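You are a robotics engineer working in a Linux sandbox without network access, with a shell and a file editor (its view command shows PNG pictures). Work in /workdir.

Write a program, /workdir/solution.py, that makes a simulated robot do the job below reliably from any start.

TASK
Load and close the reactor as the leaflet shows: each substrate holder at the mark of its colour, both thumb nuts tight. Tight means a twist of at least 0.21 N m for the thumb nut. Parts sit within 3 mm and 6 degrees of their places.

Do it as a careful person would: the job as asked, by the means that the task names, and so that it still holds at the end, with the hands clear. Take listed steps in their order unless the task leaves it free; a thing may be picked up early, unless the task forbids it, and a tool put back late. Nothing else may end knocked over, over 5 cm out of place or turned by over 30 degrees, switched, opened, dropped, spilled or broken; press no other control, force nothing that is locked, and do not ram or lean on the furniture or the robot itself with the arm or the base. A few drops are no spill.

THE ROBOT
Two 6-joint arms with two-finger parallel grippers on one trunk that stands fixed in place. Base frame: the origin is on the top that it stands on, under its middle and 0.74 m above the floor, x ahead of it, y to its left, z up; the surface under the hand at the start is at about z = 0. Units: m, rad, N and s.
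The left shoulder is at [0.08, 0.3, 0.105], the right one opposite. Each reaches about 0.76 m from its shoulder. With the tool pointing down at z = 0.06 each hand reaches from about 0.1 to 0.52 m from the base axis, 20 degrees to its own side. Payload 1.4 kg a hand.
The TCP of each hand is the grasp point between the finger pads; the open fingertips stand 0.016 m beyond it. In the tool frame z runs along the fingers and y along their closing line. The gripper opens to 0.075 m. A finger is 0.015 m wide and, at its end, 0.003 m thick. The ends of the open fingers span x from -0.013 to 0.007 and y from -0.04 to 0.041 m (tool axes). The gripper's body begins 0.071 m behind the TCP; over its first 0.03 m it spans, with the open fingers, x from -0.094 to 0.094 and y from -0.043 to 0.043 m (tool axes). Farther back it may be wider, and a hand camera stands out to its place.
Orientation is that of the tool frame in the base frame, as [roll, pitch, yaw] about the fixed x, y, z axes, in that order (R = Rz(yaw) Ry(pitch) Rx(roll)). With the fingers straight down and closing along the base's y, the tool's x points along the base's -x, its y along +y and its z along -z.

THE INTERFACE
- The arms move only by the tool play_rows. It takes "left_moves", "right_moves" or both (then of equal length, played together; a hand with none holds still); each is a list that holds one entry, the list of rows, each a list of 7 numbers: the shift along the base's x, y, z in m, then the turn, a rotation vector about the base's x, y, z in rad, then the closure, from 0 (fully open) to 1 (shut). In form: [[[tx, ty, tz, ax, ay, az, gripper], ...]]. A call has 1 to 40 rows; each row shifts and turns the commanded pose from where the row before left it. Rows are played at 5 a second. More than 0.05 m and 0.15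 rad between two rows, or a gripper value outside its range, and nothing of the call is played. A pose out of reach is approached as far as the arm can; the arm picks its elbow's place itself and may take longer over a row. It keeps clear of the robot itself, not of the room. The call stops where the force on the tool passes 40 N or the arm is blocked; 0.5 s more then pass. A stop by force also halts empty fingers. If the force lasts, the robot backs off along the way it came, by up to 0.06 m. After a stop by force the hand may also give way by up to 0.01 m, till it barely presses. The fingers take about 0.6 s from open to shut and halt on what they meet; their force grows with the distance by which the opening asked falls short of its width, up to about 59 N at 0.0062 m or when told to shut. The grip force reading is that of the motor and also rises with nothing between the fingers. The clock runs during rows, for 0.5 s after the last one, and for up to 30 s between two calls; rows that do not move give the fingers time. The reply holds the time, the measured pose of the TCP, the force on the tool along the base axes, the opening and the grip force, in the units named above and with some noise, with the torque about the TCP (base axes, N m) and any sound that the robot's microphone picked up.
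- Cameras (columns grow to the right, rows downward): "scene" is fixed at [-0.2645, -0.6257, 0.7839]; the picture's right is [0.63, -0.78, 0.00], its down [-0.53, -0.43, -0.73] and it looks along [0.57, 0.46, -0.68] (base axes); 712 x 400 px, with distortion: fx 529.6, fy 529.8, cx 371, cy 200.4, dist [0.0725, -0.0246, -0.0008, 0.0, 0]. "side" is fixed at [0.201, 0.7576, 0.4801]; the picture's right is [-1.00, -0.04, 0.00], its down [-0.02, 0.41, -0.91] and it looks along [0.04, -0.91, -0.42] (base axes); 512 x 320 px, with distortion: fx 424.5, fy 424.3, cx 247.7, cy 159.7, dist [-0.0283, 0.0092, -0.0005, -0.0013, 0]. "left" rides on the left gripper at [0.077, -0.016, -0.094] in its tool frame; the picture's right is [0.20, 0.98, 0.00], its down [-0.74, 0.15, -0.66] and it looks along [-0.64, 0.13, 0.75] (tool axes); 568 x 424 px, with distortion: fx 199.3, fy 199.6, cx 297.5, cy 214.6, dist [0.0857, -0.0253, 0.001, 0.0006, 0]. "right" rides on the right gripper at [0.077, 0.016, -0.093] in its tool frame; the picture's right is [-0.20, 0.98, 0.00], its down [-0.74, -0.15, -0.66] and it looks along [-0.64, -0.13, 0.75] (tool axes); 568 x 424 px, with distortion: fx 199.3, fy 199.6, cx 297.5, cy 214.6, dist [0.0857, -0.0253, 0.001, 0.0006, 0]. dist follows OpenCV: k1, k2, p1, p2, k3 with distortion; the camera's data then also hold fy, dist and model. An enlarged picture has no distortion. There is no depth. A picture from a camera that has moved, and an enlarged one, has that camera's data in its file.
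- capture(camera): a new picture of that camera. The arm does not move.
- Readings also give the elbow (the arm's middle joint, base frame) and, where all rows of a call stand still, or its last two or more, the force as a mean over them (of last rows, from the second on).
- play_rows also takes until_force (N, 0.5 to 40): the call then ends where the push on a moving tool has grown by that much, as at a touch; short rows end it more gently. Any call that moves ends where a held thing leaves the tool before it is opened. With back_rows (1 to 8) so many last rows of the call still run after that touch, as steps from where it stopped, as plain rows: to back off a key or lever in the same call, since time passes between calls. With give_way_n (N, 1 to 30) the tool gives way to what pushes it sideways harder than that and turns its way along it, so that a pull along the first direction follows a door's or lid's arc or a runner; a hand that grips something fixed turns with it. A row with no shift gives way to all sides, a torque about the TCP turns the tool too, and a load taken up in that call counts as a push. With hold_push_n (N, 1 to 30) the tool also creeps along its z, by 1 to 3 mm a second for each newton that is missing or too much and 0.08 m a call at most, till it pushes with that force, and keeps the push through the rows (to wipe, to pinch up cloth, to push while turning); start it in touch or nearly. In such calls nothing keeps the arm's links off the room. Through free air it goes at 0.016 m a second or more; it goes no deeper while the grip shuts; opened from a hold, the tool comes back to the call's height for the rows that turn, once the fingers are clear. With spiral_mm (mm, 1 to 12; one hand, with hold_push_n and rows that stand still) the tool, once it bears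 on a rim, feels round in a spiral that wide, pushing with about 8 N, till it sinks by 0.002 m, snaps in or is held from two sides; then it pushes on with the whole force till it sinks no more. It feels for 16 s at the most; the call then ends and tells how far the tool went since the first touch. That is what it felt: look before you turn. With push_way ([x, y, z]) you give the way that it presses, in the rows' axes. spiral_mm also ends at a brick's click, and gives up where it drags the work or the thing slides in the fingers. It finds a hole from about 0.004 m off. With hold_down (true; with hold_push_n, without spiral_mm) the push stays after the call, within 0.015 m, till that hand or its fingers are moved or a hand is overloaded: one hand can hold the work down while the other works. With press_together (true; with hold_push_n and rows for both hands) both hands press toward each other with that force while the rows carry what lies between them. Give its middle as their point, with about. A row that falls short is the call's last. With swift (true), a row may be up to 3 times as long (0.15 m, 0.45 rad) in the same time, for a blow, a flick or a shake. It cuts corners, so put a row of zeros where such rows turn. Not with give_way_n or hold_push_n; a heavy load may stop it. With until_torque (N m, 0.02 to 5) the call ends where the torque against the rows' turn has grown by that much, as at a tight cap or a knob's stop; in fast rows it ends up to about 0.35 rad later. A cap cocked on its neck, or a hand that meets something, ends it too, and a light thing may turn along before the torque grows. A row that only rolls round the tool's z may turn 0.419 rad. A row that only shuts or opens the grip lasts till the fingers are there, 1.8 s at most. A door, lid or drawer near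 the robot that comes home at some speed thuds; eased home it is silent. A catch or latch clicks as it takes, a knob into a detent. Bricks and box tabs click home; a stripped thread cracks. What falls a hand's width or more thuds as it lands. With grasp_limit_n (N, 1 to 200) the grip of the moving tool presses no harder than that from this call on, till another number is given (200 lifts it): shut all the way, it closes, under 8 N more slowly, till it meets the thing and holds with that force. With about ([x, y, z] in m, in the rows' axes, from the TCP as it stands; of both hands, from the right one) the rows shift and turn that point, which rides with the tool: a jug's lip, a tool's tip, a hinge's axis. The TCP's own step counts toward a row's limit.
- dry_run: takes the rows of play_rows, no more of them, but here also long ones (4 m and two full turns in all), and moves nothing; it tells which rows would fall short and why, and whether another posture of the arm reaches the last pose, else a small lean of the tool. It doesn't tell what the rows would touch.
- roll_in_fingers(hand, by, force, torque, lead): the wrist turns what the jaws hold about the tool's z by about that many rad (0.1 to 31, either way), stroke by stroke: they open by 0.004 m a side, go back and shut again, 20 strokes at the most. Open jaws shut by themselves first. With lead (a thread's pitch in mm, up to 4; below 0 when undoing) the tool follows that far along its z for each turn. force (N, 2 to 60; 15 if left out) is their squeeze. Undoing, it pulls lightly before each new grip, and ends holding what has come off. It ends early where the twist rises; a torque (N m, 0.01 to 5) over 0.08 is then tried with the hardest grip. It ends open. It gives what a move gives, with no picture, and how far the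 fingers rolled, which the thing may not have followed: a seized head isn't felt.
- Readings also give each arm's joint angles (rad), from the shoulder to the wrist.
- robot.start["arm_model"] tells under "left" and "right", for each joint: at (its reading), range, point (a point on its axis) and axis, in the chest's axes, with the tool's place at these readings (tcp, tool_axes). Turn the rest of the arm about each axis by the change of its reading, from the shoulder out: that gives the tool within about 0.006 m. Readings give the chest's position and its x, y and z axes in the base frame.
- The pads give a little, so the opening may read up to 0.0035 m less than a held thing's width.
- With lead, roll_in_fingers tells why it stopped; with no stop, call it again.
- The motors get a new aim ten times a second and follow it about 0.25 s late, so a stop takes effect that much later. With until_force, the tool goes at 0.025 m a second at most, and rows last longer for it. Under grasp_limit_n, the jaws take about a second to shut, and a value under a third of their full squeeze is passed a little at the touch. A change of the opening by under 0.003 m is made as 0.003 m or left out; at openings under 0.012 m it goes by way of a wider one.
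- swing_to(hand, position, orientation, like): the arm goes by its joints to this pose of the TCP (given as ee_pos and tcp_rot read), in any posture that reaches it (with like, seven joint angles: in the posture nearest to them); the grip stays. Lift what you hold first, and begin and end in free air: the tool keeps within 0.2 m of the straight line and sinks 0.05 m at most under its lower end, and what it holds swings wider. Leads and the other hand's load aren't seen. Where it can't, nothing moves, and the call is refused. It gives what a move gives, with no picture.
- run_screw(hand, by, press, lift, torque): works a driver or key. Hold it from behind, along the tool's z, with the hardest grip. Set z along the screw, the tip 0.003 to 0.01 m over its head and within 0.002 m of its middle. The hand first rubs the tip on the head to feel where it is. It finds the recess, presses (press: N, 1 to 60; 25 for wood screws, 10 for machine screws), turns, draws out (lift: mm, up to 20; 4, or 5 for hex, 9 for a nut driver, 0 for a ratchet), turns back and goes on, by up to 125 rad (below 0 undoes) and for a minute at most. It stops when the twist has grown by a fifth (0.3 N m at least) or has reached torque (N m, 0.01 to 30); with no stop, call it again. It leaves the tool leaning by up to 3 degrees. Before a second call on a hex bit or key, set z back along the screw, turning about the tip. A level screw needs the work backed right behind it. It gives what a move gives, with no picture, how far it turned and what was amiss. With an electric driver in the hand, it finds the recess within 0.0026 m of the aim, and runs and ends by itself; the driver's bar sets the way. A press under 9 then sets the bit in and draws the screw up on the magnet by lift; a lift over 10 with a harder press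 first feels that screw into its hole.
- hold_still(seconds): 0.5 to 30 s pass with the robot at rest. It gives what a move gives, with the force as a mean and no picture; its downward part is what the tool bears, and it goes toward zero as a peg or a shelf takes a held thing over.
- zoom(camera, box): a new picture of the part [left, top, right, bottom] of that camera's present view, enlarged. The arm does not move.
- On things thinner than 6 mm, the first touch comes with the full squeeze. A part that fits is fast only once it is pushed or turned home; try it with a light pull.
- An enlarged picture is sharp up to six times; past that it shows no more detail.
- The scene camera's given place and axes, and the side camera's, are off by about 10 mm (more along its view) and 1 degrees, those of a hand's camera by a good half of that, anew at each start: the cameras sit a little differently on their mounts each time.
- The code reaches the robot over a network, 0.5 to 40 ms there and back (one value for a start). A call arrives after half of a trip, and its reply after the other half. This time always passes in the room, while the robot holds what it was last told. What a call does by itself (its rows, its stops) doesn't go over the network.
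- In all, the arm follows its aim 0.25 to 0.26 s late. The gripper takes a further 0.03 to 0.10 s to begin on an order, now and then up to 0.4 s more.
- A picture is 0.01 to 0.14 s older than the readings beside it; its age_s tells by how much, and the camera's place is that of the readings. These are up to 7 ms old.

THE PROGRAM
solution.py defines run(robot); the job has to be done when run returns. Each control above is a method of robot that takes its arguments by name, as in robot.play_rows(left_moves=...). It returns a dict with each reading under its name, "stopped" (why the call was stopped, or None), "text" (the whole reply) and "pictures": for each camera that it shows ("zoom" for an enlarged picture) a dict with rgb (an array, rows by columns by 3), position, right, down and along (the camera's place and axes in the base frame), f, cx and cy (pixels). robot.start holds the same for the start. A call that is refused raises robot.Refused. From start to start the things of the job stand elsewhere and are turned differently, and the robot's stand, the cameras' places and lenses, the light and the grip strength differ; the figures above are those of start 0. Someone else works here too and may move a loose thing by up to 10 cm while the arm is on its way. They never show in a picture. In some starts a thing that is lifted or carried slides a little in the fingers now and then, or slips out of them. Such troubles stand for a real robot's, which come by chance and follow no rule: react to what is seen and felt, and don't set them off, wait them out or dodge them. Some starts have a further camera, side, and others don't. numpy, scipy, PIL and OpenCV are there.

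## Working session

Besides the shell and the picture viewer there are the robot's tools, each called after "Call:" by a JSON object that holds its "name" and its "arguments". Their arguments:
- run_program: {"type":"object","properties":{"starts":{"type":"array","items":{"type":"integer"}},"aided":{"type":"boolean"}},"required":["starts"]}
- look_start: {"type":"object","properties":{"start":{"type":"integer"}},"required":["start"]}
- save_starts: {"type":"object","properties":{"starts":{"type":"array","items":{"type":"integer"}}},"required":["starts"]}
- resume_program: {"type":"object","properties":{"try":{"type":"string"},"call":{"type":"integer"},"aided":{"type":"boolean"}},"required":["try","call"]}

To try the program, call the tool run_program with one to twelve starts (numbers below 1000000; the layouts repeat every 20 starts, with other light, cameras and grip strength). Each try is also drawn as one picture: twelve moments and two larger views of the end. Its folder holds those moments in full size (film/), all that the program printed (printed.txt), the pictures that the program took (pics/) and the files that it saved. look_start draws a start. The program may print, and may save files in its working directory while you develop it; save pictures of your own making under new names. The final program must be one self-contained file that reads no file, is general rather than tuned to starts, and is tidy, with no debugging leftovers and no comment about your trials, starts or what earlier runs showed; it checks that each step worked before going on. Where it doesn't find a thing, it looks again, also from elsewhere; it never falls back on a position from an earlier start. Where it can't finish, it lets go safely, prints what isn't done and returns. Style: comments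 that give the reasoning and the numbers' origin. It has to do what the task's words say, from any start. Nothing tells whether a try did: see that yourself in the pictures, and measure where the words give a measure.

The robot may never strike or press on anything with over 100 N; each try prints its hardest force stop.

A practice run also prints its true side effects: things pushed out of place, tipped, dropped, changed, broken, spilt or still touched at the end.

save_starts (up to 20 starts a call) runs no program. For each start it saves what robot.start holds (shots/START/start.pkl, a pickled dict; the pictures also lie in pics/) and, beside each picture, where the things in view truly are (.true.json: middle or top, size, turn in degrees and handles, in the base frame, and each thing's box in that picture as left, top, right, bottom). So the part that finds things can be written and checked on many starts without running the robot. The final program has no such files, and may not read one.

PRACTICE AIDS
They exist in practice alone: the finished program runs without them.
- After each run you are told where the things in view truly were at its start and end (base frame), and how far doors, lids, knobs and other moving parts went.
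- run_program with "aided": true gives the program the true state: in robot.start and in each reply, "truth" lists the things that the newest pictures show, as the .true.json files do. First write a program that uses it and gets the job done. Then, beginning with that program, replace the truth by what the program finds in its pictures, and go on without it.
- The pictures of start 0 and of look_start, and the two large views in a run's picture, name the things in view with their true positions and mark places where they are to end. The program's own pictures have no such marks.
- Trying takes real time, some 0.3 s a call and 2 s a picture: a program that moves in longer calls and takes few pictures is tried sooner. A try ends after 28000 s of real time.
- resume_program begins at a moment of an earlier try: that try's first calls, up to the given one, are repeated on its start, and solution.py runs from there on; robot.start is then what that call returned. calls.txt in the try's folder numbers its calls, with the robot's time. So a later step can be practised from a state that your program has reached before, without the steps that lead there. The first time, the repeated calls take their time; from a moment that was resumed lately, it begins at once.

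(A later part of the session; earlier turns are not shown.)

```bash
cd /workdir && cat src/45_room.py src/50_see.py src/55_recognise.py
```

```text
# ---------------------------------------------------------------------------------------------
# Keeping clear
# ---------------------------------------------------------------------------------------------

class Room:
    """What one arm has to keep clear of: the table, a cloud of points, and the robot itself."""

    def __init__(self, arm, cloud, centres, radii):
        """The other arm is given as balls."""
        self.arm, self.tree = arm, cKDTree(cloud, balanced_tree=False)
        trunk = np.linspace([0, 0, 0], [-0.04, 0, 0.6], 9)  # the post between the arms
        self.other = np.vstack([centres, trunk]), np.append(radii, [0.1] * len(trunk))

    def gap(self, points, radii=0.0, horizon=0.03):
        """Least distance of each set of points (or balls) from things, up to the horizon."""
        distance = self.tree.query(points, distance_upper_bound=horizon + np.max(radii))[0]
        return np.minimum((np.minimum(distance, points[..., 2]) - radii).min(-1), horizon)

    def arm_gap(self, joints, with_fingers=True, horizon=0.03):
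        """Least gap around the arm in each posture. Without the fingers, it is left to the caller
        to look at these and at what they hold more closely."""
        centres, radii = self.arm.balls(joints)
        checked = list(range(6, 15)) if with_fingers else [6, 7, 8, 9, 10, 11, 14]
        gaps = [self.gap(centres[..., checked, :], radii[checked], horizon)]
        if with_fingers and self.arm.held:
            skin = self.arm.held.shape.skin
            load = spread(self.arm.tool_at(joints) @ self.arm.grip, skin[::len(skin) // 60])
            gaps.append(self.gap(load, 4 * MM, horizon))
            centres, radii = np.concatenate([centres, load], -2), np.append(radii, [4 * MM] * load.shape[-2])

        def between(first, others, other_radii):
            apart = np.linalg.norm(centres[..., first:, None, :] - others[..., None, :, :], axis=-1)
            return (apart - radii[first:, None] - other_radii).min((-1, -2))

        return np.min(gaps + [between(1, *self.other), between(11, centres[..., :5, :], radii[:5] + 0.01)], axis=0)

    def route(self, goal, margin=0.02):
        """Joint angles to go through on the way to the goal, or None."""
        start, linkage = self.arm.command, self.arm.linkage
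        ends = np.array([start, goal])
        end_gaps, end_balls = self.arm_gap(ends), self.arm.balls(ends)[0]

        def is_clear(waypoints):
            path = np.vstack([np.linspace(a, b, 2 + int(np.abs(b - a).max() / 0.04))
                              for a, b in zip([start] + waypoints, waypoints)])
            # The ends may lie closer to things than the margin; then the gap has to open steadily.
            away = np.linalg.norm(self.arm.balls(path)[0][:, None] - end_balls, axis=-1).max(-1)
            needed = np.minimum((end_gaps - 2 * MM + 0.25 * away).min(1), margin)
            return (linkage.spare(path) >= min(linkage.spare(start), 0)).all() and (self.arm_gap(path) >= needed).all()

        def raised(joints, size):  # the shoulder leans back and the forearm comes up
            change = size * CHANCE.uniform([-0.3, -1, -0.8, -0.8, -0.5, -0.5], [0.3, 0.1, 0.3, 0.2, 0.5, 0.5])
            return np.clip(joints + change, linkage.range[:, 0] + 0.02, linkage.range[:, 1] - 0.02)

        if is_clear([goal]):
            return [goal]
        for size in np.linspace(0.1, 1.0, 40):
            for detour in ([raised((start + goal) / 2, size)], [raised(start, size), raised(goal, size)]):
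                if is_clear(detour + [goal]):
                    return detour + [goal]
        return None

    def go_to_first(self, goals):
        """Move to the first of the postures to which there is a way."""
        for goal in [*goals[:3], *goals[3:150:25]]:  # the first ones tend to be alike
            waypoints = self.route(goal)
            if waypoints:
                return self.arm.follow(waypoints)
        raise NoWay(f'no clear way for the {self.arm.name} arm')

    def viewpoints(self, points, distances, slants, margin=0.025, count=20000):
        """Clear postures that show the points, and the camera's frame in each. The camera's
        distance and its slant from the vertical lie in the given ranges."""
        def axes_about(z, hint):
            x = unit(np.cross(hint, z))
            return np.stack([x, np.cross(z, x), z], -1)

        bearing, slant = CHANCE.uniform(0, 2 * math.pi, count), CHANCE.uniform(*slants, count)
        outward = np.c_[np.sin(slant) * np.cos(bearing), np.sin(slant) * np.sin(bearing), np.cos(slant)]
        # The fingers fill the middle of the picture's lower half, so the aim lies in the upper one.
        aim = unit(CHANCE.uniform([-0.6, -0.6, 1], [0.6, -0.2, 1], (count, 3)))
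        cameras = np.tile(np.eye(4), (count, 1, 1))
        cameras[:, :3, :3] = (axes_about(-outward, CHANCE.normal(size=(count, 3)))
                              @ axes_about(aim, EY).swapaxes(1, 2))
        cameras[:, :3, 3] = (points.min(0) + points.max(0)) / 2 + outward * CHANCE.uniform(*distances, (count, 1))
        joints = self.arm.joints_for(cameras @ inverse(self.arm.mount))
        # Near a stretched elbow or a folded wrist the arm is slow to come to rest.
        good = (self.arm.linkage.spare(joints) > 0.03) & (joints[:, 2] > 0.9) & (np.sin(joints[:, 4]) > 0.55)
        good[good] = self.arm_gap(joints[good], horizon=margin) >= margin
        local = (points - cameras[:, None, :3, 3]) @ cameras[:, :3, :3]
        across, down = np.moveaxis(local[..., :2] / np.maximum(local[..., 2:], MM), -1, 0)
        shown = good * ((np.abs(across) < 1.2) & (down > -0.92) & (down < 0.1)).mean(1)
        good &= shown >= 0.95 * shown.max()
        return joints[good], cameras[good]


# ---------------------------------------------------------------------------------------------
# Finding things in a picture
# ---------------------------------------------------------------------------------------------

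COARSE_TO_FINE = [12 * MM, 12 * MM, 8 * MM, 5 * MM, 3 * MM, 2 * MM, 1 * MM, 0.7 * MM, 0.4 * MM]
# Hue range (degrees) and least saturation of the paints on the marks and caps.
PAINTS = {'blue': (200, 245, 0.4), 'orange': (5, 32, 0.62), 'green': (105, 160, 0.38)}


def refit(views, body, loose, reach, others, good, across=np.eye(3)):
    """Fit the body where it is thought to be and, unless the views bear that out well, also from
    places around, along the first two axes of across. Returns the support of the best pose, in which the body is left."""
    expected, best = body.frame, (-1.0, None)
    reaches = [step for step in COARSE_TO_FINE if step <= reach]
    for offset in np.vstack([np.zeros(3), Shape.ring(0.8 * reach, 0, 0, 6) @ across.T]):
        body.frame = shifted(expected, offset)
        fit(views, [body], {body: loose}, reaches, others)
        shares, lengths = np.array([support(view, body, others) for view in views]).T
        step = step_between(expected, body.frame)
        share = shares @ lengths / max(lengths.sum(), 30) * (step @ loose @ step < 30)
        best = max(best, (share, body.frame), key=lambda found: found[0])
        if best[0] > good:
            break
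    share, body.frame = best
    return share


def paint_masks(rgb):
    hue, saturation, value = cv2.split(cv2.cvtColor(cv2.blur(rgb, (3, 3)).astype(np.float32), cv2.COLOR_RGB2HSV))
    return {colour: (hue > low) & (hue < high) & (saturation > least) & (value > 45)
            for colour, (low, high, least) in PAINTS.items()}


def block_guesses(view):
    """Poses of the block that would put two of its marks on painted spots in the view."""
    spots = []
    for colour, mask in paint_masks(view.rgb).items():
        _, _, stats, middles = cv2.connectedComponentsWithStats(mask.astype(np.uint8))
        for area, pixel in zip(stats[1:, cv2.CC_STAT_AREA], middles[1:]):
            place = view.on_level(pixel, BLOCK_TOP)
            if 80 < area / (view.pixels_per_metre(place) * MM) ** 2 < 1500:  # a mark has 310 mm2 on top
                spots.append((colour, place))
    guesses = []
    for (first, a), (second, b), (third, c) in itertools.permutations(spots, 3):
        length, crooked = norm(c - a) / (BORES[2] - BORES[0]), norm((a + c) / 2 - b)
        if len({first, second, third}) == 3 and 0.7 < length < 1.4 and crooked < 10 * MM:
            turn = rot(UP * heading(c - a))
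            middle = view.at + ((a + b + c) / 3 - view.at) / length
            guesses.append(pose(turn, middle - turn @ [0, MARK_Y, BLOCK_TOP]))
    return guesses


def find_block(view, expected=(), others=()):
    """The block as the view shows it, with the covariance of its pose; or None."""
    best, best_share = None, 0.6
    for frame in list(expected) + block_guesses(view):
        block = Body(BLOCK, frame)
        block.covariance = fit([view], [block], {block: leeway(0.02, 0.1)}, COARSE_TO_FINE,
                               [view.hand, *others])[block]
        share, length = support(view, block, [view.hand, *others])
        if share > best_share and length > 500:
            best, best_share = block, share
    dbg('block share', best_share)  #DBG
    return best


def mark_colours(view, block):
    """For each bore, the share of its mark that shows each of the paints (3 x 3)."""
    patch = np.array(list(itertools.product((-9, -3, 3, 9), (-2, 2), (0,)))) * MM + [0, MARK_Y, BLOCK_TOP]
    pixels = np.array([view.project(apply(block.frame, patch + x * EX)) for x in BORES])
    masks = paint_masks(view.rgb)
    return np.stack([view.sample(pixels, masks[colour].astype(np.float32)).mean(1) for colour in COLOURS], 1)


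# ---------------------------------------------------------------------------------------------
# Recognising loose parts
# ---------------------------------------------------------------------------------------------

# Logarithms of red and of blue over green, less those of the table. Shadows and a camera's
# colour cast both drop out of these.
TINTS = (('table', 0, 0), ('board', 0.33, -0.11), ('grey', 0.13, 0.07), ('grey', 0.09, 0.2),
         ('yellow', 0.33, -0.7), ('yellow', 0.14, -0.3), ('blue', -0.13, 0.5), ('green', -0.34, -0.25),
         ('orange', 0.67, -0.29))
KINDS_BY_TINT = {**{colour: [HOLDER] for colour in COLOURS}, 'yellow': [NUT],
                 'grey': [LID, LINER, SPRING, NUT]}  # glare can bleach the brass
CAP = 22 * MM  # from a holder's middle to that of its coloured cap


def chroma(rgb):
    levels = np.log(cv2.blur(rgb, (3, 3)).astype(np.float32) + 4)
    return levels[..., [0, 2]] - levels[..., 1:2]


def table_colours(view, block):
    """Samples of the table's colour as this camera renders it, from a ring around the block."""
    ring = apply(block.frame, Shape.ring(1, 0, 0, 60) * [0.17, 0.09, 0])
    shown = view.contains(ring) & ~block.hides(view.at, ring, 3 * MM) & ~view.hand.hides(view.at, ring, 3 * MM)
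    return list(view.sample(view.project(ring)[None], chroma(view.rgb))[0, shown])


def sort_pixels(view):
    """Give the view, for each tint, a mask of the pixels whose colour is nearest to it. The outline
    of the bare table and boards then counts as an edge: a shaded wall differs from them in tint only."""
    colours = (chroma(view.rgb) - view.table)[:, :, None]
    nearest = np.linalg.norm(colours - [tint[1:] for tint in TINTS], axis=-1).argmin(-1)
    nearest[(view.rgb[..., 0] > 235) & (colours[..., 0, 0] > 0.35)] = -1  # orange, its red cut off by glare
    green = view.rgb[..., 1]
    nearest[(nearest == 0) & (green < 0.4 * np.median(np.append(green[nearest == 0], 0)))] = 2  # black steel mirrors the table
    names, free = np.array([tint[0] for tint in TINTS]), ~silhouette(view, [view.hand], 2 * MM)
    view.masks = {name: (names == name)[nearest] & free for name in names}
    view.bare = cv2.medianBlur((view.masks['table'] | view.masks['board']).astype(np.uint8), 5)
    view.light = np.dstack([view.light, cv2.GaussianBlur(view.bare * np.float32(60 ** 2), (0, 0), 1.0)])
    return view


def silhouette(view, bodies, grow=0.0):
    mask = np.zeros(view.rgb.shape[:2], np.uint8)
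    for body in bodies:
        for solid in body.shape.solids:
            corners = apply(body.frame, solid.corners)
            if ((corners - view.at) @ view.frame[:3, 2]).min() > MM:
                hull = cv2.convexHull(view.project(corners).round().astype(np.int32))
                cv2.fillConvexPoly(mask, hull, 1)
                cv2.polylines(mask, [hull], True, 1, 1 + int(2 * grow * view.pixels_per_metre(corners.mean(0))))
    return mask > 0


def depth_in(mask):
    """Each pixel's distance from the mask's outline."""
    return cv2.distanceTransform(mask.astype(np.uint8), cv2.DIST_L2, cv2.DIST_MASK_PRECISE)


def spots_in(view, known):
    """The widest places of the tinted patches that the known bodies do not account for. For each:
    its tint, the kinds of part that are about as wide, and its middle."""
    free = ~silhouette(view, known, 2 * MM)
    scale = view.focal / view.at[2] * max(-view.frame[2, 2], 0.4)  # pixels per metre, roughly
    for tint, kinds in KINDS_BY_TINT.items():
        mask = view.masks[tint] & free
        _, labels, stats, _ = cv2.connectedComponentsWithStats((~mask).astype(np.uint8), connectivity=4)
        depths = depth_in(mask | (stats[:, cv2.CC_STAT_AREA] < (0.028 * scale) ** 2)[labels])  # holes filled
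        peaks = np.argwhere((depths == cv2.dilate(depths, np.ones((5, 5)))) & (depths > 3.5 * MM * scale))
        untaken = np.ones_like(mask, np.uint8)
        for peak in sorted(map(tuple, peaks.tolist()), key=lambda peak: -depths[peak]):
            if untaken[peak]:
                cv2.circle(untaken, peak[::-1], int(min(1.4 * depths[peak], 1000)), 0, -1)
                labels = cv2.connectedComponents((depths > 0.75 * depths[peak]).astype(np.uint8))[1]
                ridge = np.argwhere(labels == labels[peak])[:, ::-1]
                near = np.linalg.norm(ridge - peak[::-1], axis=1) < 1.5 * depths[peak]
                middle = view.on_level(ridge[near].mean(0), 23 * MM)  # about the height of a part's middle
                width = 2 * depths[peak] / view.pixels_per_metre(middle)
                fitting = [kind for kind in kinds if 0.4 < width / kind.width < 1.45]
                if fitting:
                    yield tint, fitting, middle


def resting_frames(kind, eye, point, level, tip):
    """Poses of a part on the level, tipped by the angle in all directions, that put its middle
    (a holder's cap) on the line of sight through the point."""
    for bearing in np.linspace(0, 2 * math.pi, 1 + round(15 * math.sin(tip)), endpoint=False):
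        turn = rot(UP * bearing) @ rot(EY * tip)
        offset = turn[:, 2] * CAP * (kind is HOLDER)
        height = level - (kind.shape.corners @ turn[2]).min() + offset[2]
        yield pose(turn, eye + (point - eye) * (eye[2] - height) / (eye - point)[2] - offset)


def stands_out(view, part, tint):
    """Whether the part is set off from what is around it, as no drawing in the leaflet is."""
    rim = silhouette(view, [part], 5 * MM) & ~silhouette(view, [part], 2 * MM)
    return sum(mask[rim].mean() for name, mask in view.masks.items() if name not in (tint, 'grey')) > 0.35


def likeliest(view, guesses, tilt, others, best=None):
    """Of the parts guessed, the one that best explains the view's edges once it is fitted."""
    loose = leeway([8 * MM, 8 * MM, 4 * MM], [tilt, tilt, 0.4])
    dots = np.vstack([part.dots[::5] for part in guesses])
    others = [view.hand] + [body for body in others if body.hides(view.at, dots, 0.01).any()]
    for part in guesses:
        height = part.at[2]
        fit([view], [part], {part: loose}, np.array([5, 3, 2, 1]) * part.kind.width / 36, others)
        if support(view, part, others, 1.2 * MM)[0] > 0.55:
            fit([view], [part], {part: loose}, COARSE_TO_FINE[5:], others)
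            part.support, length = support(view, part, others)
            # More edges borne out count for more, or a liner would do as well without its mouth.
            part.evidence = (part.support - 0.6 - tilt / 8) * length
            shown = view.contains(part.dots) & ~view.hand.hides(view.at, part.dots, 0)
            if part.support > 0.68 and shown.mean() > 0.8 and abs(part.at[2] - height) < 0.012:
                best = max(best or part, part, key=lambda part: part.evidence)
    return best


def recognise(view, kinds, point, level, others):
    """The part of one of the kinds that the view shows near the point, however it lies; or None."""
    def guesses(points, tips):
        return [Part(kind, frame) for kind, point, tip in itertools.product(kinds, points, tips)
                if tip % 90 == 0 or kind.half < kind.width / 2  # only a flat part can lean on an edge
                for frame in resting_frames(kind, view.at, point, level, tip * DEG)]

    best = likeliest(view, guesses(np.vstack([point, point + Shape.ring(6 * MM, 0, 0, 5)]), (0, 180)), 0.01, others)
    for points, enough in (([point], 0.95), (point + Shape.ring(4 * MM, 0, 0, 3), 0.8)):
        if not best or best.support < enough:
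            best = likeliest(view, guesses(points, (90, 28, 152)), 0.2, others, best)
    if best:
        best = likeliest(view, [Part(best.kind, best.frame @ FLIP)], 0.05, others, best)
    return best


def edge_maps(view, known):
    """For eight directions, how distinct an edge runs past each pixel, other than those of known bodies."""
    unexplained = (~silhouette(view, [view.hand], 2 * MM)).astype(np.uint8)
    for body in known:
        for pixel in view.project(apply(body.frame, body.edges_in(view, known)[0])).round().astype(int).tolist():
            cv2.circle(unexplained, pixel, round(2.5 * MM * view.pixels_per_metre(body.at)), 0, -1)
    right, down = (cv2.Sobel(view.light, -1, *order, scale=1 / 8) / (2 * np.sqrt(view.light.mean(2, keepdims=True) + 25))
                   for order in ((1, 0), (0, 1)))
    slopes = np.array([np.linalg.norm(right * math.cos(angle) + down * math.sin(angle), axis=2)
                       for angle in np.arange(8) * math.pi / 8])
    steepest = slopes.max(0)
    ridge = steepest > 0.75 * cv2.dilate(steepest, np.ones((5, 5)))
    slopes = np.maximum(slopes - 2 * np.roll(slopes, 4, axis=0) - 2 * np.median(steepest), 0) * ridge * unexplained
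    return np.array([cv2.dilate(slope / (slope + 3), np.ones((3, 3))) for slope in slopes])


def sweep(view, maps, part, shifts):
    """Give the part that one of the shifts with which it meets the most edges. Returns their share."""
    points, directions, weights = part.edges_in(view)
    points = apply(part.frame, points)
    normals = view.edge_normals(points, directions @ part.frame[:3, :3].T)[1]
    ways = np.round(np.arctan2(normals[:, 1], normals[:, 0]) * 8 / math.pi).astype(int) % 8
    pixels = np.clip(view.project(points + shifts[:, None]).round(), 0, view.size - 1).astype(int)
    shares = maps[ways, pixels[..., 1], pixels[..., 0]] @ weights / (weights.sum() + 1)
    shares *= np.minimum(view.contains(part.dots + shifts[:, None]).mean(1), view.contains(part.dots).mean()) > 0.7
    part.frame = shifted(part.frame, shifts[shares.argmax()])
    return shares.max()


# Heights (mm) of the bar's middle, and its slopes: on the ground or its strips of wood,
# on top of the block, and propped up on something.
BAR_RESTS = ([(height, 0) for height in (4, 13, 24, 60, 94)] + [(94, slope) for slope in (-12, 12)]
             + [(7 + 1.9 * abs(slope), slope) for slope in range(-42, 43, 6) if slope])


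def bar_guesses(view, known):
    """Lay the bar against each long straight edge in the view; returns it in the poses that fit best."""
    maps, guesses = edge_maps(view, known), []
    edges = cv2.Canny(cv2.GaussianBlur(view.rgb, (0, 0), 1.0), 15, 30) * (maps.max(0) > 0.3)
    least = int(0.07 * view.pixels_per_metre(view.on_level(view.size / 2, 0)))
    lines = cv2.HoughLinesP(edges, 1, DEG / 4, least // 2, minLineLength=least, maxLineGap=least // 5)
    lines = [] if lines is None else sorted(lines.reshape(-1, 2, 2), key=lambda ends: -norm(ends[1] - ends[0]))
    for ends, (height, slope), side in itertools.product(lines[:30], BAR_RESTS, (-1, 1)):
        a, b = view.on_level(ends, height * MM + BAR.half)
        toward = view.at - (a + b) / 2
        along = unit(unit(b - a) + math.tan(slope * DEG) * toward / toward[2])
        across = unit(np.cross(UP, along))
        bar = Part(BAR, pose(np.c_[along, across, np.cross(along, across)], (a + b) / 2)
                   @ pose(at=(0, side * BAR.width / 2, -BAR.half)))
        guesses.append((sweep(view, maps, bar, np.outer(np.arange(-0.08, 0.08, 3 * MM), along)), bar))
    guesses = [guess for guess in sorted(guesses, key=lambda guess: -guess[0])[:60] if not guess[1].is_buried(known)]
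    dbg('bar lines', len(lines), np.array([share for share, _ in guesses[:6]]))  #DBG
    view.guesses = guesses  #DBG
    return [bar for share, bar in guesses[:8] if share > max(0.58, 0.85 * guesses[0][0])]
```

```bash
cd /workdir && cat src/60_survey.py src/65_stock.py
```

```text
# ---------------------------------------------------------------------------------------------
# The workplace: what is known of it, and how it is surveyed
# ---------------------------------------------------------------------------------------------

# The part of the table that the arms reach, in cells of 1 cm.
CELL = 0.01
GRID = np.stack(np.meshgrid(np.arange(0, 0.8, CELL), np.arange(-0.85, 0.85, CELL), [0.0], indexing='ij'),
                -1)[:, :, 0]
CLUTTER = 0.13  # the hands start over the things, at about this height
STEEPEST = 2.8  # the slope of the standing leaflet


def disc(middle, radius):
    return middle + np.vstack([Shape.ring(r * radius, 0, 0, 12) for r in (0.5, 1)])


def standing_flat(block):
    return Body(BLOCK, pose(rot(UP * heading(block.frame[:3, 0])), block.at * [1, 1, 0]))


class Workplace:
    def __init__(self, robot):
        self.robot = robot
        self.arms = [Arm(robot, 'left'), Arm(robot, 'right')]
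        self.block, self.colours = None, None
        self.boards, self.parts = [], []
        self.lost_at = np.array([0.3, 0, 0])  # where to begin looking for a part
        self.sought_in_vain = collections.Counter()
        self.failed_picks = []  # tool poses
        # Heights of what is not known by its shape. Until the table has been seen, anything may
        # stand under the hands and, rising steeply as the leaflet does, behind them.
        self.heaps = np.clip(STEEPEST * (GRID[..., 0] - 0.44), CLUTTER, 0.28)

    def other(self, arm):
        return self.arms[1 - self.arms.index(arm)]

    def arm_near(self, point):
        return self.arms[0 if point[1] > 0 else 1]

    def bodies(self, without=()):
        held = [arm.held for arm in self.arms]
        return [body for body in [self.block] + self.boards + self.parts
                if body and body not in held and body not in without]

    def room(self, arm, without=(), alone=False):
        """The arm's surroundings; if alone, as they will be once the other arm is parked."""
        other = self.other(arm)
        cloud = [(GRID + self.heaps[..., None] * UP)[self.heaps > 0]]
        cloud += [apply(body.frame, body.shape.skin) for body in self.bodies(without)]
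        if other.held:
            cloud.append(apply(other.tool @ other.grip, other.held.shape.skin))
        return Room(arm, np.vstack(cloud), *other.balls(PARKED if alone else other.joints))

    def park(self, arm):
        if not arm.parked:
            self.room(arm).go_to_first([PARKED])

    def fit_fingers(self, arm, views):
        """Find how the camera sits on the hand, from the fingers in its pictures."""
        hand = Body(arm.hand().shape, np.eye(4))
        for view in views:
            view.frame = arm.nominal_mount
        fit(views, [hand], {hand: leeway(0.01, 0.01)}, COARSE_TO_FINE + [0.5 * MM])
        dbg('fingers', [support(view, hand) for view in views], step_between(np.eye(4), hand.frame) * 1e3)  #DBG
        arm.mount = inverse(hand.frame) @ arm.nominal_mount

    def solve_errors(self, sightings):
        """The arms' errors and the block's place that best explain the sightings: tuples of an
        arm, its joints, the block in its camera's frame, and that pose's covariance.
        Returns each sighting's misfit in standard deviations."""
        prior = np.concatenate([Arm.ERROR_SPREAD, Arm.ERROR_SPREAD, [1, 1, 10]]) ** -2.0
        unmodelled = np.linalg.inv(leeway(0.7 * MM, 0.004))
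        for tolerance in (100, 100, 30, 10, 5, 5):
            matrix = np.diag(prior)
            vector = -prior * np.concatenate([arm.errors for arm in self.arms] + [np.zeros(3)])
            misfits = []
            for arm, joints, seen, covariance in sightings:
                camera = arm.tool_at(joints) @ arm.mount
                rates = arm.error_rates(joints)
                rates[:3] += np.cross(rates[3:].T, camera[:3, :3] @ seen[:3, 3]).T
                rows = np.zeros((6, 39))
                first = 18 * self.arms.index(arm)
                rows[:, first:first + 18] = rates
                rows[[0, 1, 5], [36, 37, 38]] = -1  # the block stands flat on the table
                miss = step_between(camera @ seen, self.block.frame)
                weight = np.linalg.inv(covariance + unmodelled)
                misfits.append(math.sqrt(miss @ weight @ miss))
                weight /= 1 + (misfits[-1] / tolerance) ** 2
                matrix += rows.T @ weight @ rows
                vector += rows.T @ weight @ miss
            step = np.linalg.solve(matrix, vector)
            for arm, change in zip(self.arms, step[:36].reshape(2, 18)):
                arm.errors = arm.errors + change
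            self.block.frame = moved(self.block.frame, np.array([*step[36:38], 0, 0, 0, step[38]]))
        return np.array(misfits)

    def seek_block(self, arm):
        """Look over the table, from its middle outward, until the block shows."""
        for y in (0.0, -0.2, 0.2, -0.1, 0.1, -0.35, 0.35, 0.0, -0.2):
            room, area = self.room(arm), disc(np.array([0.32, y, BLOCK_TOP]), 0.14)
            postures, _ = room.viewpoints(area, (0.28, 0.42), (15 * DEG, 55 * DEG))
            if len(postures):
                room.go_to_first(postures[np.abs(postures - arm.command).sum(1).argsort()])
                block = find_block(arm.look(area, 0.06))
                if block:
                    return standing_flat(block)
        raise Trouble('the reactor block is nowhere to be seen')

    def calibrate(self, views_each=11):
        """Learn the arms' errors by looking at the block in postures as unlike as possible."""
        sightings, paint = [], np.zeros((3, 3))
        self.block = None
        for arm in reversed(self.arms):
            self.park(self.other(arm))
            self.block = self.block or self.seek_block(arm)
            visited, finger_views, table, count = [arm.command], [], [], 0
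            while count < views_each:
                if len(visited) > 2 * views_each:
                    raise Trouble(f'the {arm.name} camera does not make out the block')
                room = self.room(arm)
                postures, _ = room.viewpoints(self.block.corners, (0.2, 0.42), (5 * DEG, 58 * DEG))
                novelty = np.linalg.norm((postures[:, None] - visited) * [2, 2, 2, 1, 1, 0.6], axis=2).min(1)
                room.go_to_first(postures[(0.15 * np.abs(postures - arm.command).max(1) - novelty).argsort()])
                visited.append(arm.command)
                if len(finger_views) < 4:
                    finger_views.append(arm.look(apply(arm.tool, [(0, 0.06, 0.016), (0, -0.06, 0.016),
                                                                  (-0.04, 0, -0.03)]), 0.02))
                    self.fit_fingers(arm, finger_views)
                view = arm.look(self.block.corners, 0.04 if count < 3 else 0.012)
                block = find_block(view, [self.block.frame])
                if block:
                    count += 1
                    dbg(arm.name, 'sighting off', step_between(self.block.frame, block.frame) * 1e3)  #DBG
                    paint += mark_colours(view, block)
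                    table += table_colours(view, block)
                    sightings.append((arm, arm.joints, inverse(view.frame) @ block.frame, block.covariance))
                    misfits = self.solve_errors(sightings)
            arm.table = np.median(table, axis=0)
            dbg('table', arm.table * 100, len(table))  #DBG
        dbg('misfits', misfits, 'paint', paint, [arm.errors * 1e3 for arm in self.arms], self.block.at)  #DBG
        if np.median(misfits) > 6:
            raise Trouble('the sightings of the block disagree')
        order = max(itertools.permutations(range(3)), key=lambda order: paint[range(3), order].sum())
        self.colours = [COLOURS[i] for i in order]

    def check_block(self):
        """Look at the block anew; if it has been moved, so has all that is in it."""
        arm, was = self.arm_near(self.block.at), self.block.frame
        fitted = [part for part in self.parts if part.place is not None]
        self.face(arm, self.block.corners, (0.25, 0.35), (20 * DEG, 45 * DEG), lambda sights: sights @ was[:3, 1])
        for _ in range(4):
            seen = find_block(arm.look(self.block.corners, 0.03), [self.block.frame], fitted)
            if seen and np.abs(seen.corners - self.block.corners)[:, :2].max() < 5 * MM:
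                break
            self.block = standing_flat(seen) if seen else self.seek_block(arm)
        for part in fitted:
            part.frame = self.block.frame @ inverse(was) @ part.frame
        return arm

    def face(self, arm, points, distances, slants, cost, screens=()):
        """Bring the arm's camera to where it sees the points past the screening bodies. Its
        direction from them is chosen by a cost among random ones, so that no two looks are alike."""
        busy = self.other(arm).held
        if not busy:
            self.park(self.other(arm))
        room = self.room(arm)
        # A hand that holds a part needs room to move, and is to be seen together with the block.
        postures, cameras = (room.viewpoints(np.vstack([points, self.block.corners]), distances, slants, 0.045)
                             if busy else room.viewpoints(points, distances, slants))
        eyes = cameras[:, :3, 3]
        costs = cost(unit(eyes - points.mean(0))) + 0.05 * np.abs(postures - arm.command).sum(1)
        order = costs.argsort()[:150]
        hidden = [sum(body.hides(eye, points, 2 * MM).mean() for body in screens) for eye in eyes[order]]
        arm.closure = 0.0
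        room.go_to_first(postures[order[(costs[order] + hidden).argsort()]])


# ---------------------------------------------------------------------------------------------
# Taking stock of the parts
# ---------------------------------------------------------------------------------------------

# Middles of overlapping views that cover the table as far as the arms reach, in an order that
# keeps the ways short.
STATIONS = np.array([(x, y, 0.02) for x, y in (
    (0.26, 0.1), (0.43, 0.1), (0.43, 0.3), (0.26, 0.3), (0.26, 0.5), (0.42, 0.5),
    (0.42, -0.5), (0.26, -0.5), (0.26, -0.3), (0.42, -0.3), (0.43, -0.1), (0.26, -0.1))])
RISER = Shape(5).box(6, 31, 8, 20)


class Store(Workplace):
    def loose_parts(self, kind=None):
        return [part for part in self.parts if part.place is None and kind in (None, part.kind)]

    def levels(self, points, without=None):
        """The height of the ground under each point: the table, a board, the block or a fitted part."""
        on_table = np.asarray(points) * [1, 1, 0]
        return np.max([solid.top(apply(inverse(body.frame), on_table), body.frame[2, :3])
                       for body in self.bodies(without or self.loose_parts()) for solid in body.shape.solids], axis=0)

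    @staticmethod
    def level_at(view, point):
        """The height of the ground around the point, judged by how much of it is wood."""
        pixels = view.project(disc(point, 0.05))[None]
        wood = view.sample(pixels, view.masks['board'].astype(np.uint8)).sum()
        return BOARD_TOP * min(wood / max(view.sample(pixels, view.bare).sum(), 1), 1)

    def rest(self, part, eye):
        """A picture tells distance and tilt least well: let the part settle on the ground along the
        line of sight, unless it clearly lies on something else. The ground's edges are known to 5 mm."""
        points = apply(part.frame, part.shape.skin)
        ticks = np.linspace(-1, 1, 13)
        tilts = np.array(list(itertools.product(ticks, ticks, [0]))) * [7 if part.kind is BAR else 2, 2, 0] * DEG
        tilts = tilts @ rot(UP * heading(part.frame[:3, 0])).T
        heights = points[:, 2] + np.cross(tilts[:, None], points - part.at)[..., 2]
        drops = min(((heights - self.levels(points + aside, [part])).min(1)
                     for aside in Shape.ring(5 * MM, 0, 0, 5)), key=lambda drops: abs(drops.max()))
        if abs(drops.max()) < 9 * MM:
            slide = (part.at - eye) * drops.max() / (eye - part.at)[2]
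            part.frame = moved(part.frame, np.append(slide, tilts[drops.argmax()]))
        dbg('  drop', drops.max() * 1e3, tilts[drops.argmax()] / DEG)  #DBG

    def find_boards(self, views):
        fine = cv2.resize(GRID, None, fx=5, fy=5) + BOARD_TOP * UP
        wood = np.zeros(fine.shape[:2], np.uint8)
        for view in views:
            mask = cv2.morphologyEx(view.masks['board'].astype(np.uint8), cv2.MORPH_OPEN, np.ones((7, 7)))
            wood |= view.sample(view.project(fine), mask) & view.contains(fine)
        self.boards = []
        for outline in cv2.findContours(wood, cv2.RETR_EXTERNAL, cv2.CHAIN_APPROX_SIMPLE)[0]:
            places = fine[outline[:, 0, 1], outline[:, 0, 0], :2] / MM
            middle, (length, width), degrees = cv2.minAreaRect(places.astype(np.float32))
            if min(length, width) > 100:
                self.boards.append(Body(Shape(5).box(length / 2, width / 2, 0, BOARD_TOP / MM),
                                        pose(rot(UP * degrees * DEG), np.append(middle, 0) * MM)))
        for bar in self.loose_parts(BAR):
            under = pose(rot(UP * heading(bar.frame[:3, 0])), bar.at * [1, 1, 0])
            self.boards += [Body(RISER, under @ pose(at=side * 0.06 * EX)) for side in (-1, 1)]

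    def carve_heaps(self, views):
        """Nothing stands as high as a line of sight that reaches the bare table or a board."""
        ceiling = self.heaps.copy()
        for view in views:
            bare = cv2.erode(view.bare, np.ones((9, 9)))
            for height in np.arange(0, 0.16, CELL):
                points = GRID + height * UP
                clear = view.contains(points) & (view.sample(view.project(points), bare) > 0)
                ceiling[clear] = np.minimum(ceiling[clear], height)
        for body in self.bodies():  # these are kept clear of by their shapes
            cells = ((apply(body.frame, body.shape.skin) - GRID[0, 0])[:, :2] / CELL).round().astype(int)
            ceiling[tuple(np.clip(cells, 0, np.array(ceiling.shape) - 1).T)] = 0
        ceiling = cv2.morphologyEx(ceiling, cv2.MORPH_OPEN, np.ones((3, 3)))
        self.heaps = np.minimum(ceiling, STEEPEST * CELL * depth_in(ceiling > 0))
        feet = GRID[..., 0] < 0.145  # here are only the flat plates that the arms stand on
        self.heaps[feet] = np.minimum(self.heaps[feet], 0.02)

    def forget(self, part):
        self.parts.remove(part)
        self.lost_at = part.at

    def forget_gone(self, view, middle, radius):
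        """Forget the loose parts around the middle in whose places bare ground shows. Returns them."""
        gone = [part for part in self.loose_parts() if norm(part.at - middle) < radius
                and view.contains(part.corners).all() and view.bare[silhouette(view, [part])].mean() > 0.65]
        for part in gone:
            self.forget(part)
        dbg('gone', [(part.name, part.at) for part in gone]) if gone else None  #DBG
        return gone

    def take_stock(self, station, slant=0.0):
        """Look down on the station and bring the list of parts up to date. Returns the view."""
        arm, area = self.arm_near(station), disc(station, 0.15)
        self.face(arm, area, (0.26, 0.36), (0, slant + 25 * DEG), lambda sights: abs(np.arccos(sights[:, 2]) - slant))
        view = sort_pixels(arm.look(area, 0.01))
        keep('overview', station)  #DBG
        self.forget_gone(view, station, 0.18)
        known = self.bodies(self.boards)
        bars = bar_guesses(view, known) if self.lacking()[BAR, None] else []
        if bars:
            bar = likeliest(sort_pixels(arm.look(bars[0].corners, 0.03)), bars, 0.1, known)
            keep('spot', ('grey', [BAR.name], bars[0].at, 0))  #DBG
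            if bar and bar.support > 0.75 and not bar.is_buried(known):
                dbg('found', bar.name, bar.at * 1e3, bar.axis, bar.support)  #DBG
                self.parts.append(bar)
        for tint, kinds, middle in spots_in(view, self.bodies(self.boards)):
            beyond = view.on_level(view.project(middle[None]), 0)
            if middle[0] < 0.11 or any(part.hides(view.at, beyond, 3 * MM)[0] for part in self.parts):
                continue
            close, level = sort_pixels(arm.look(middle[None], 0.065)), self.level_at(view, middle)
            part = recognise(close, kinds, middle, level, self.bodies(self.boards))
            keep('spot', (tint, [kind.name for kind in kinds], middle, level))  #DBG
            if part and stands_out(close, part, tint):
                part.colour = tint if part.kind is HOLDER else None
                dbg('found', part.name, part.at * 1e3, part.axis, part.support)  #DBG
                self.parts.append(part)
                drop = part.corners[:, 2].min() - level
                part.frame = shifted(part.frame, (drop < 7 * MM) * drop * (part.at - view.at) / (view.at - part.at)[2])
        return view

    def survey(self):
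        views = [self.take_stock(station) for station in STATIONS]
        self.find_boards(views)
        self.carve_heaps(views)

    def colour_for(self, kind, x):
        return self.colours[BORES.index(x)] if kind is HOLDER else None

    def lacking(self):
        needed = collections.Counter((kind, self.colour_for(kind, x)) for kind, x in LEAFLET)
        return needed - collections.Counter((part.kind, part.colour) for part in self.parts)

    def search(self):
        """Look for the lacking parts, outward from where one was last missed; then once more, aslant.
        What is not found may be hidden by other parts, and is left until it is needed."""
        near = np.clip(self.lost_at, STATIONS.min(0) - [0.04, 0.08, 0], STATIONS.max(0) + [0.04, 0.08, 0])
        stations = [near] + sorted(STATIONS, key=lambda station: norm(station - near))
        for slant, station in itertools.product((0, 30 * DEG), stations):
            if self.lacking() - self.sought_in_vain:
                self.carve_heaps([self.take_stock(station + CHANCE.uniform(-0.03, 0.03, 3) * [1, 1, 0], slant)])
        self.sought_in_vain = self.lacking()

    def inspect(self, part):
        """Make sure how the part lies. That shows best from close by, at 45 degrees to its axis."""
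        arm, others = self.arm_near(part.at), self.bodies(self.boards + [part])

        def askew(sights):
            return np.abs(np.arccos(np.abs(sights @ part.axis)) - 45 * DEG)

        for _ in range(3):
            self.face(arm, part.corners, (0.15, 0.32), (10 * DEG, 55 * DEG), askew, others)
            view = sort_pixels(arm.look(part.corners, 0.025))
            point = part.at + CAP * part.axis * (part.kind is HOLDER)
            keep('inspect', (part.kind.name, part.frame, self.levels([point])[0]))  #DBG
            guesses = [Part(part.kind, shifted(part.frame, UP * rise * MM)) for rise in (0, -5, 5, -10, 10)]
            if part.kind is BAR:
                seen = likeliest(view, guesses + bar_guesses(view, others), 0.1, others)
            else:
                seen = likeliest(view, guesses, 0.1, others, recognise(view, [part.kind], point, self.levels([point])[0], others))
            if seen:
                part.frame = seen.frame
                self.rest(part, view.at)
                dbg('inspected', part.name, part.at * 1e3, part.axis, seen.support)  #DBG
                if askew(unit(view.at - part.at)) < 25 * DEG:
                    return
        if not seen:
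            self.forget(part)
            raise Trouble(f'the {part.name} is not where it was')
```

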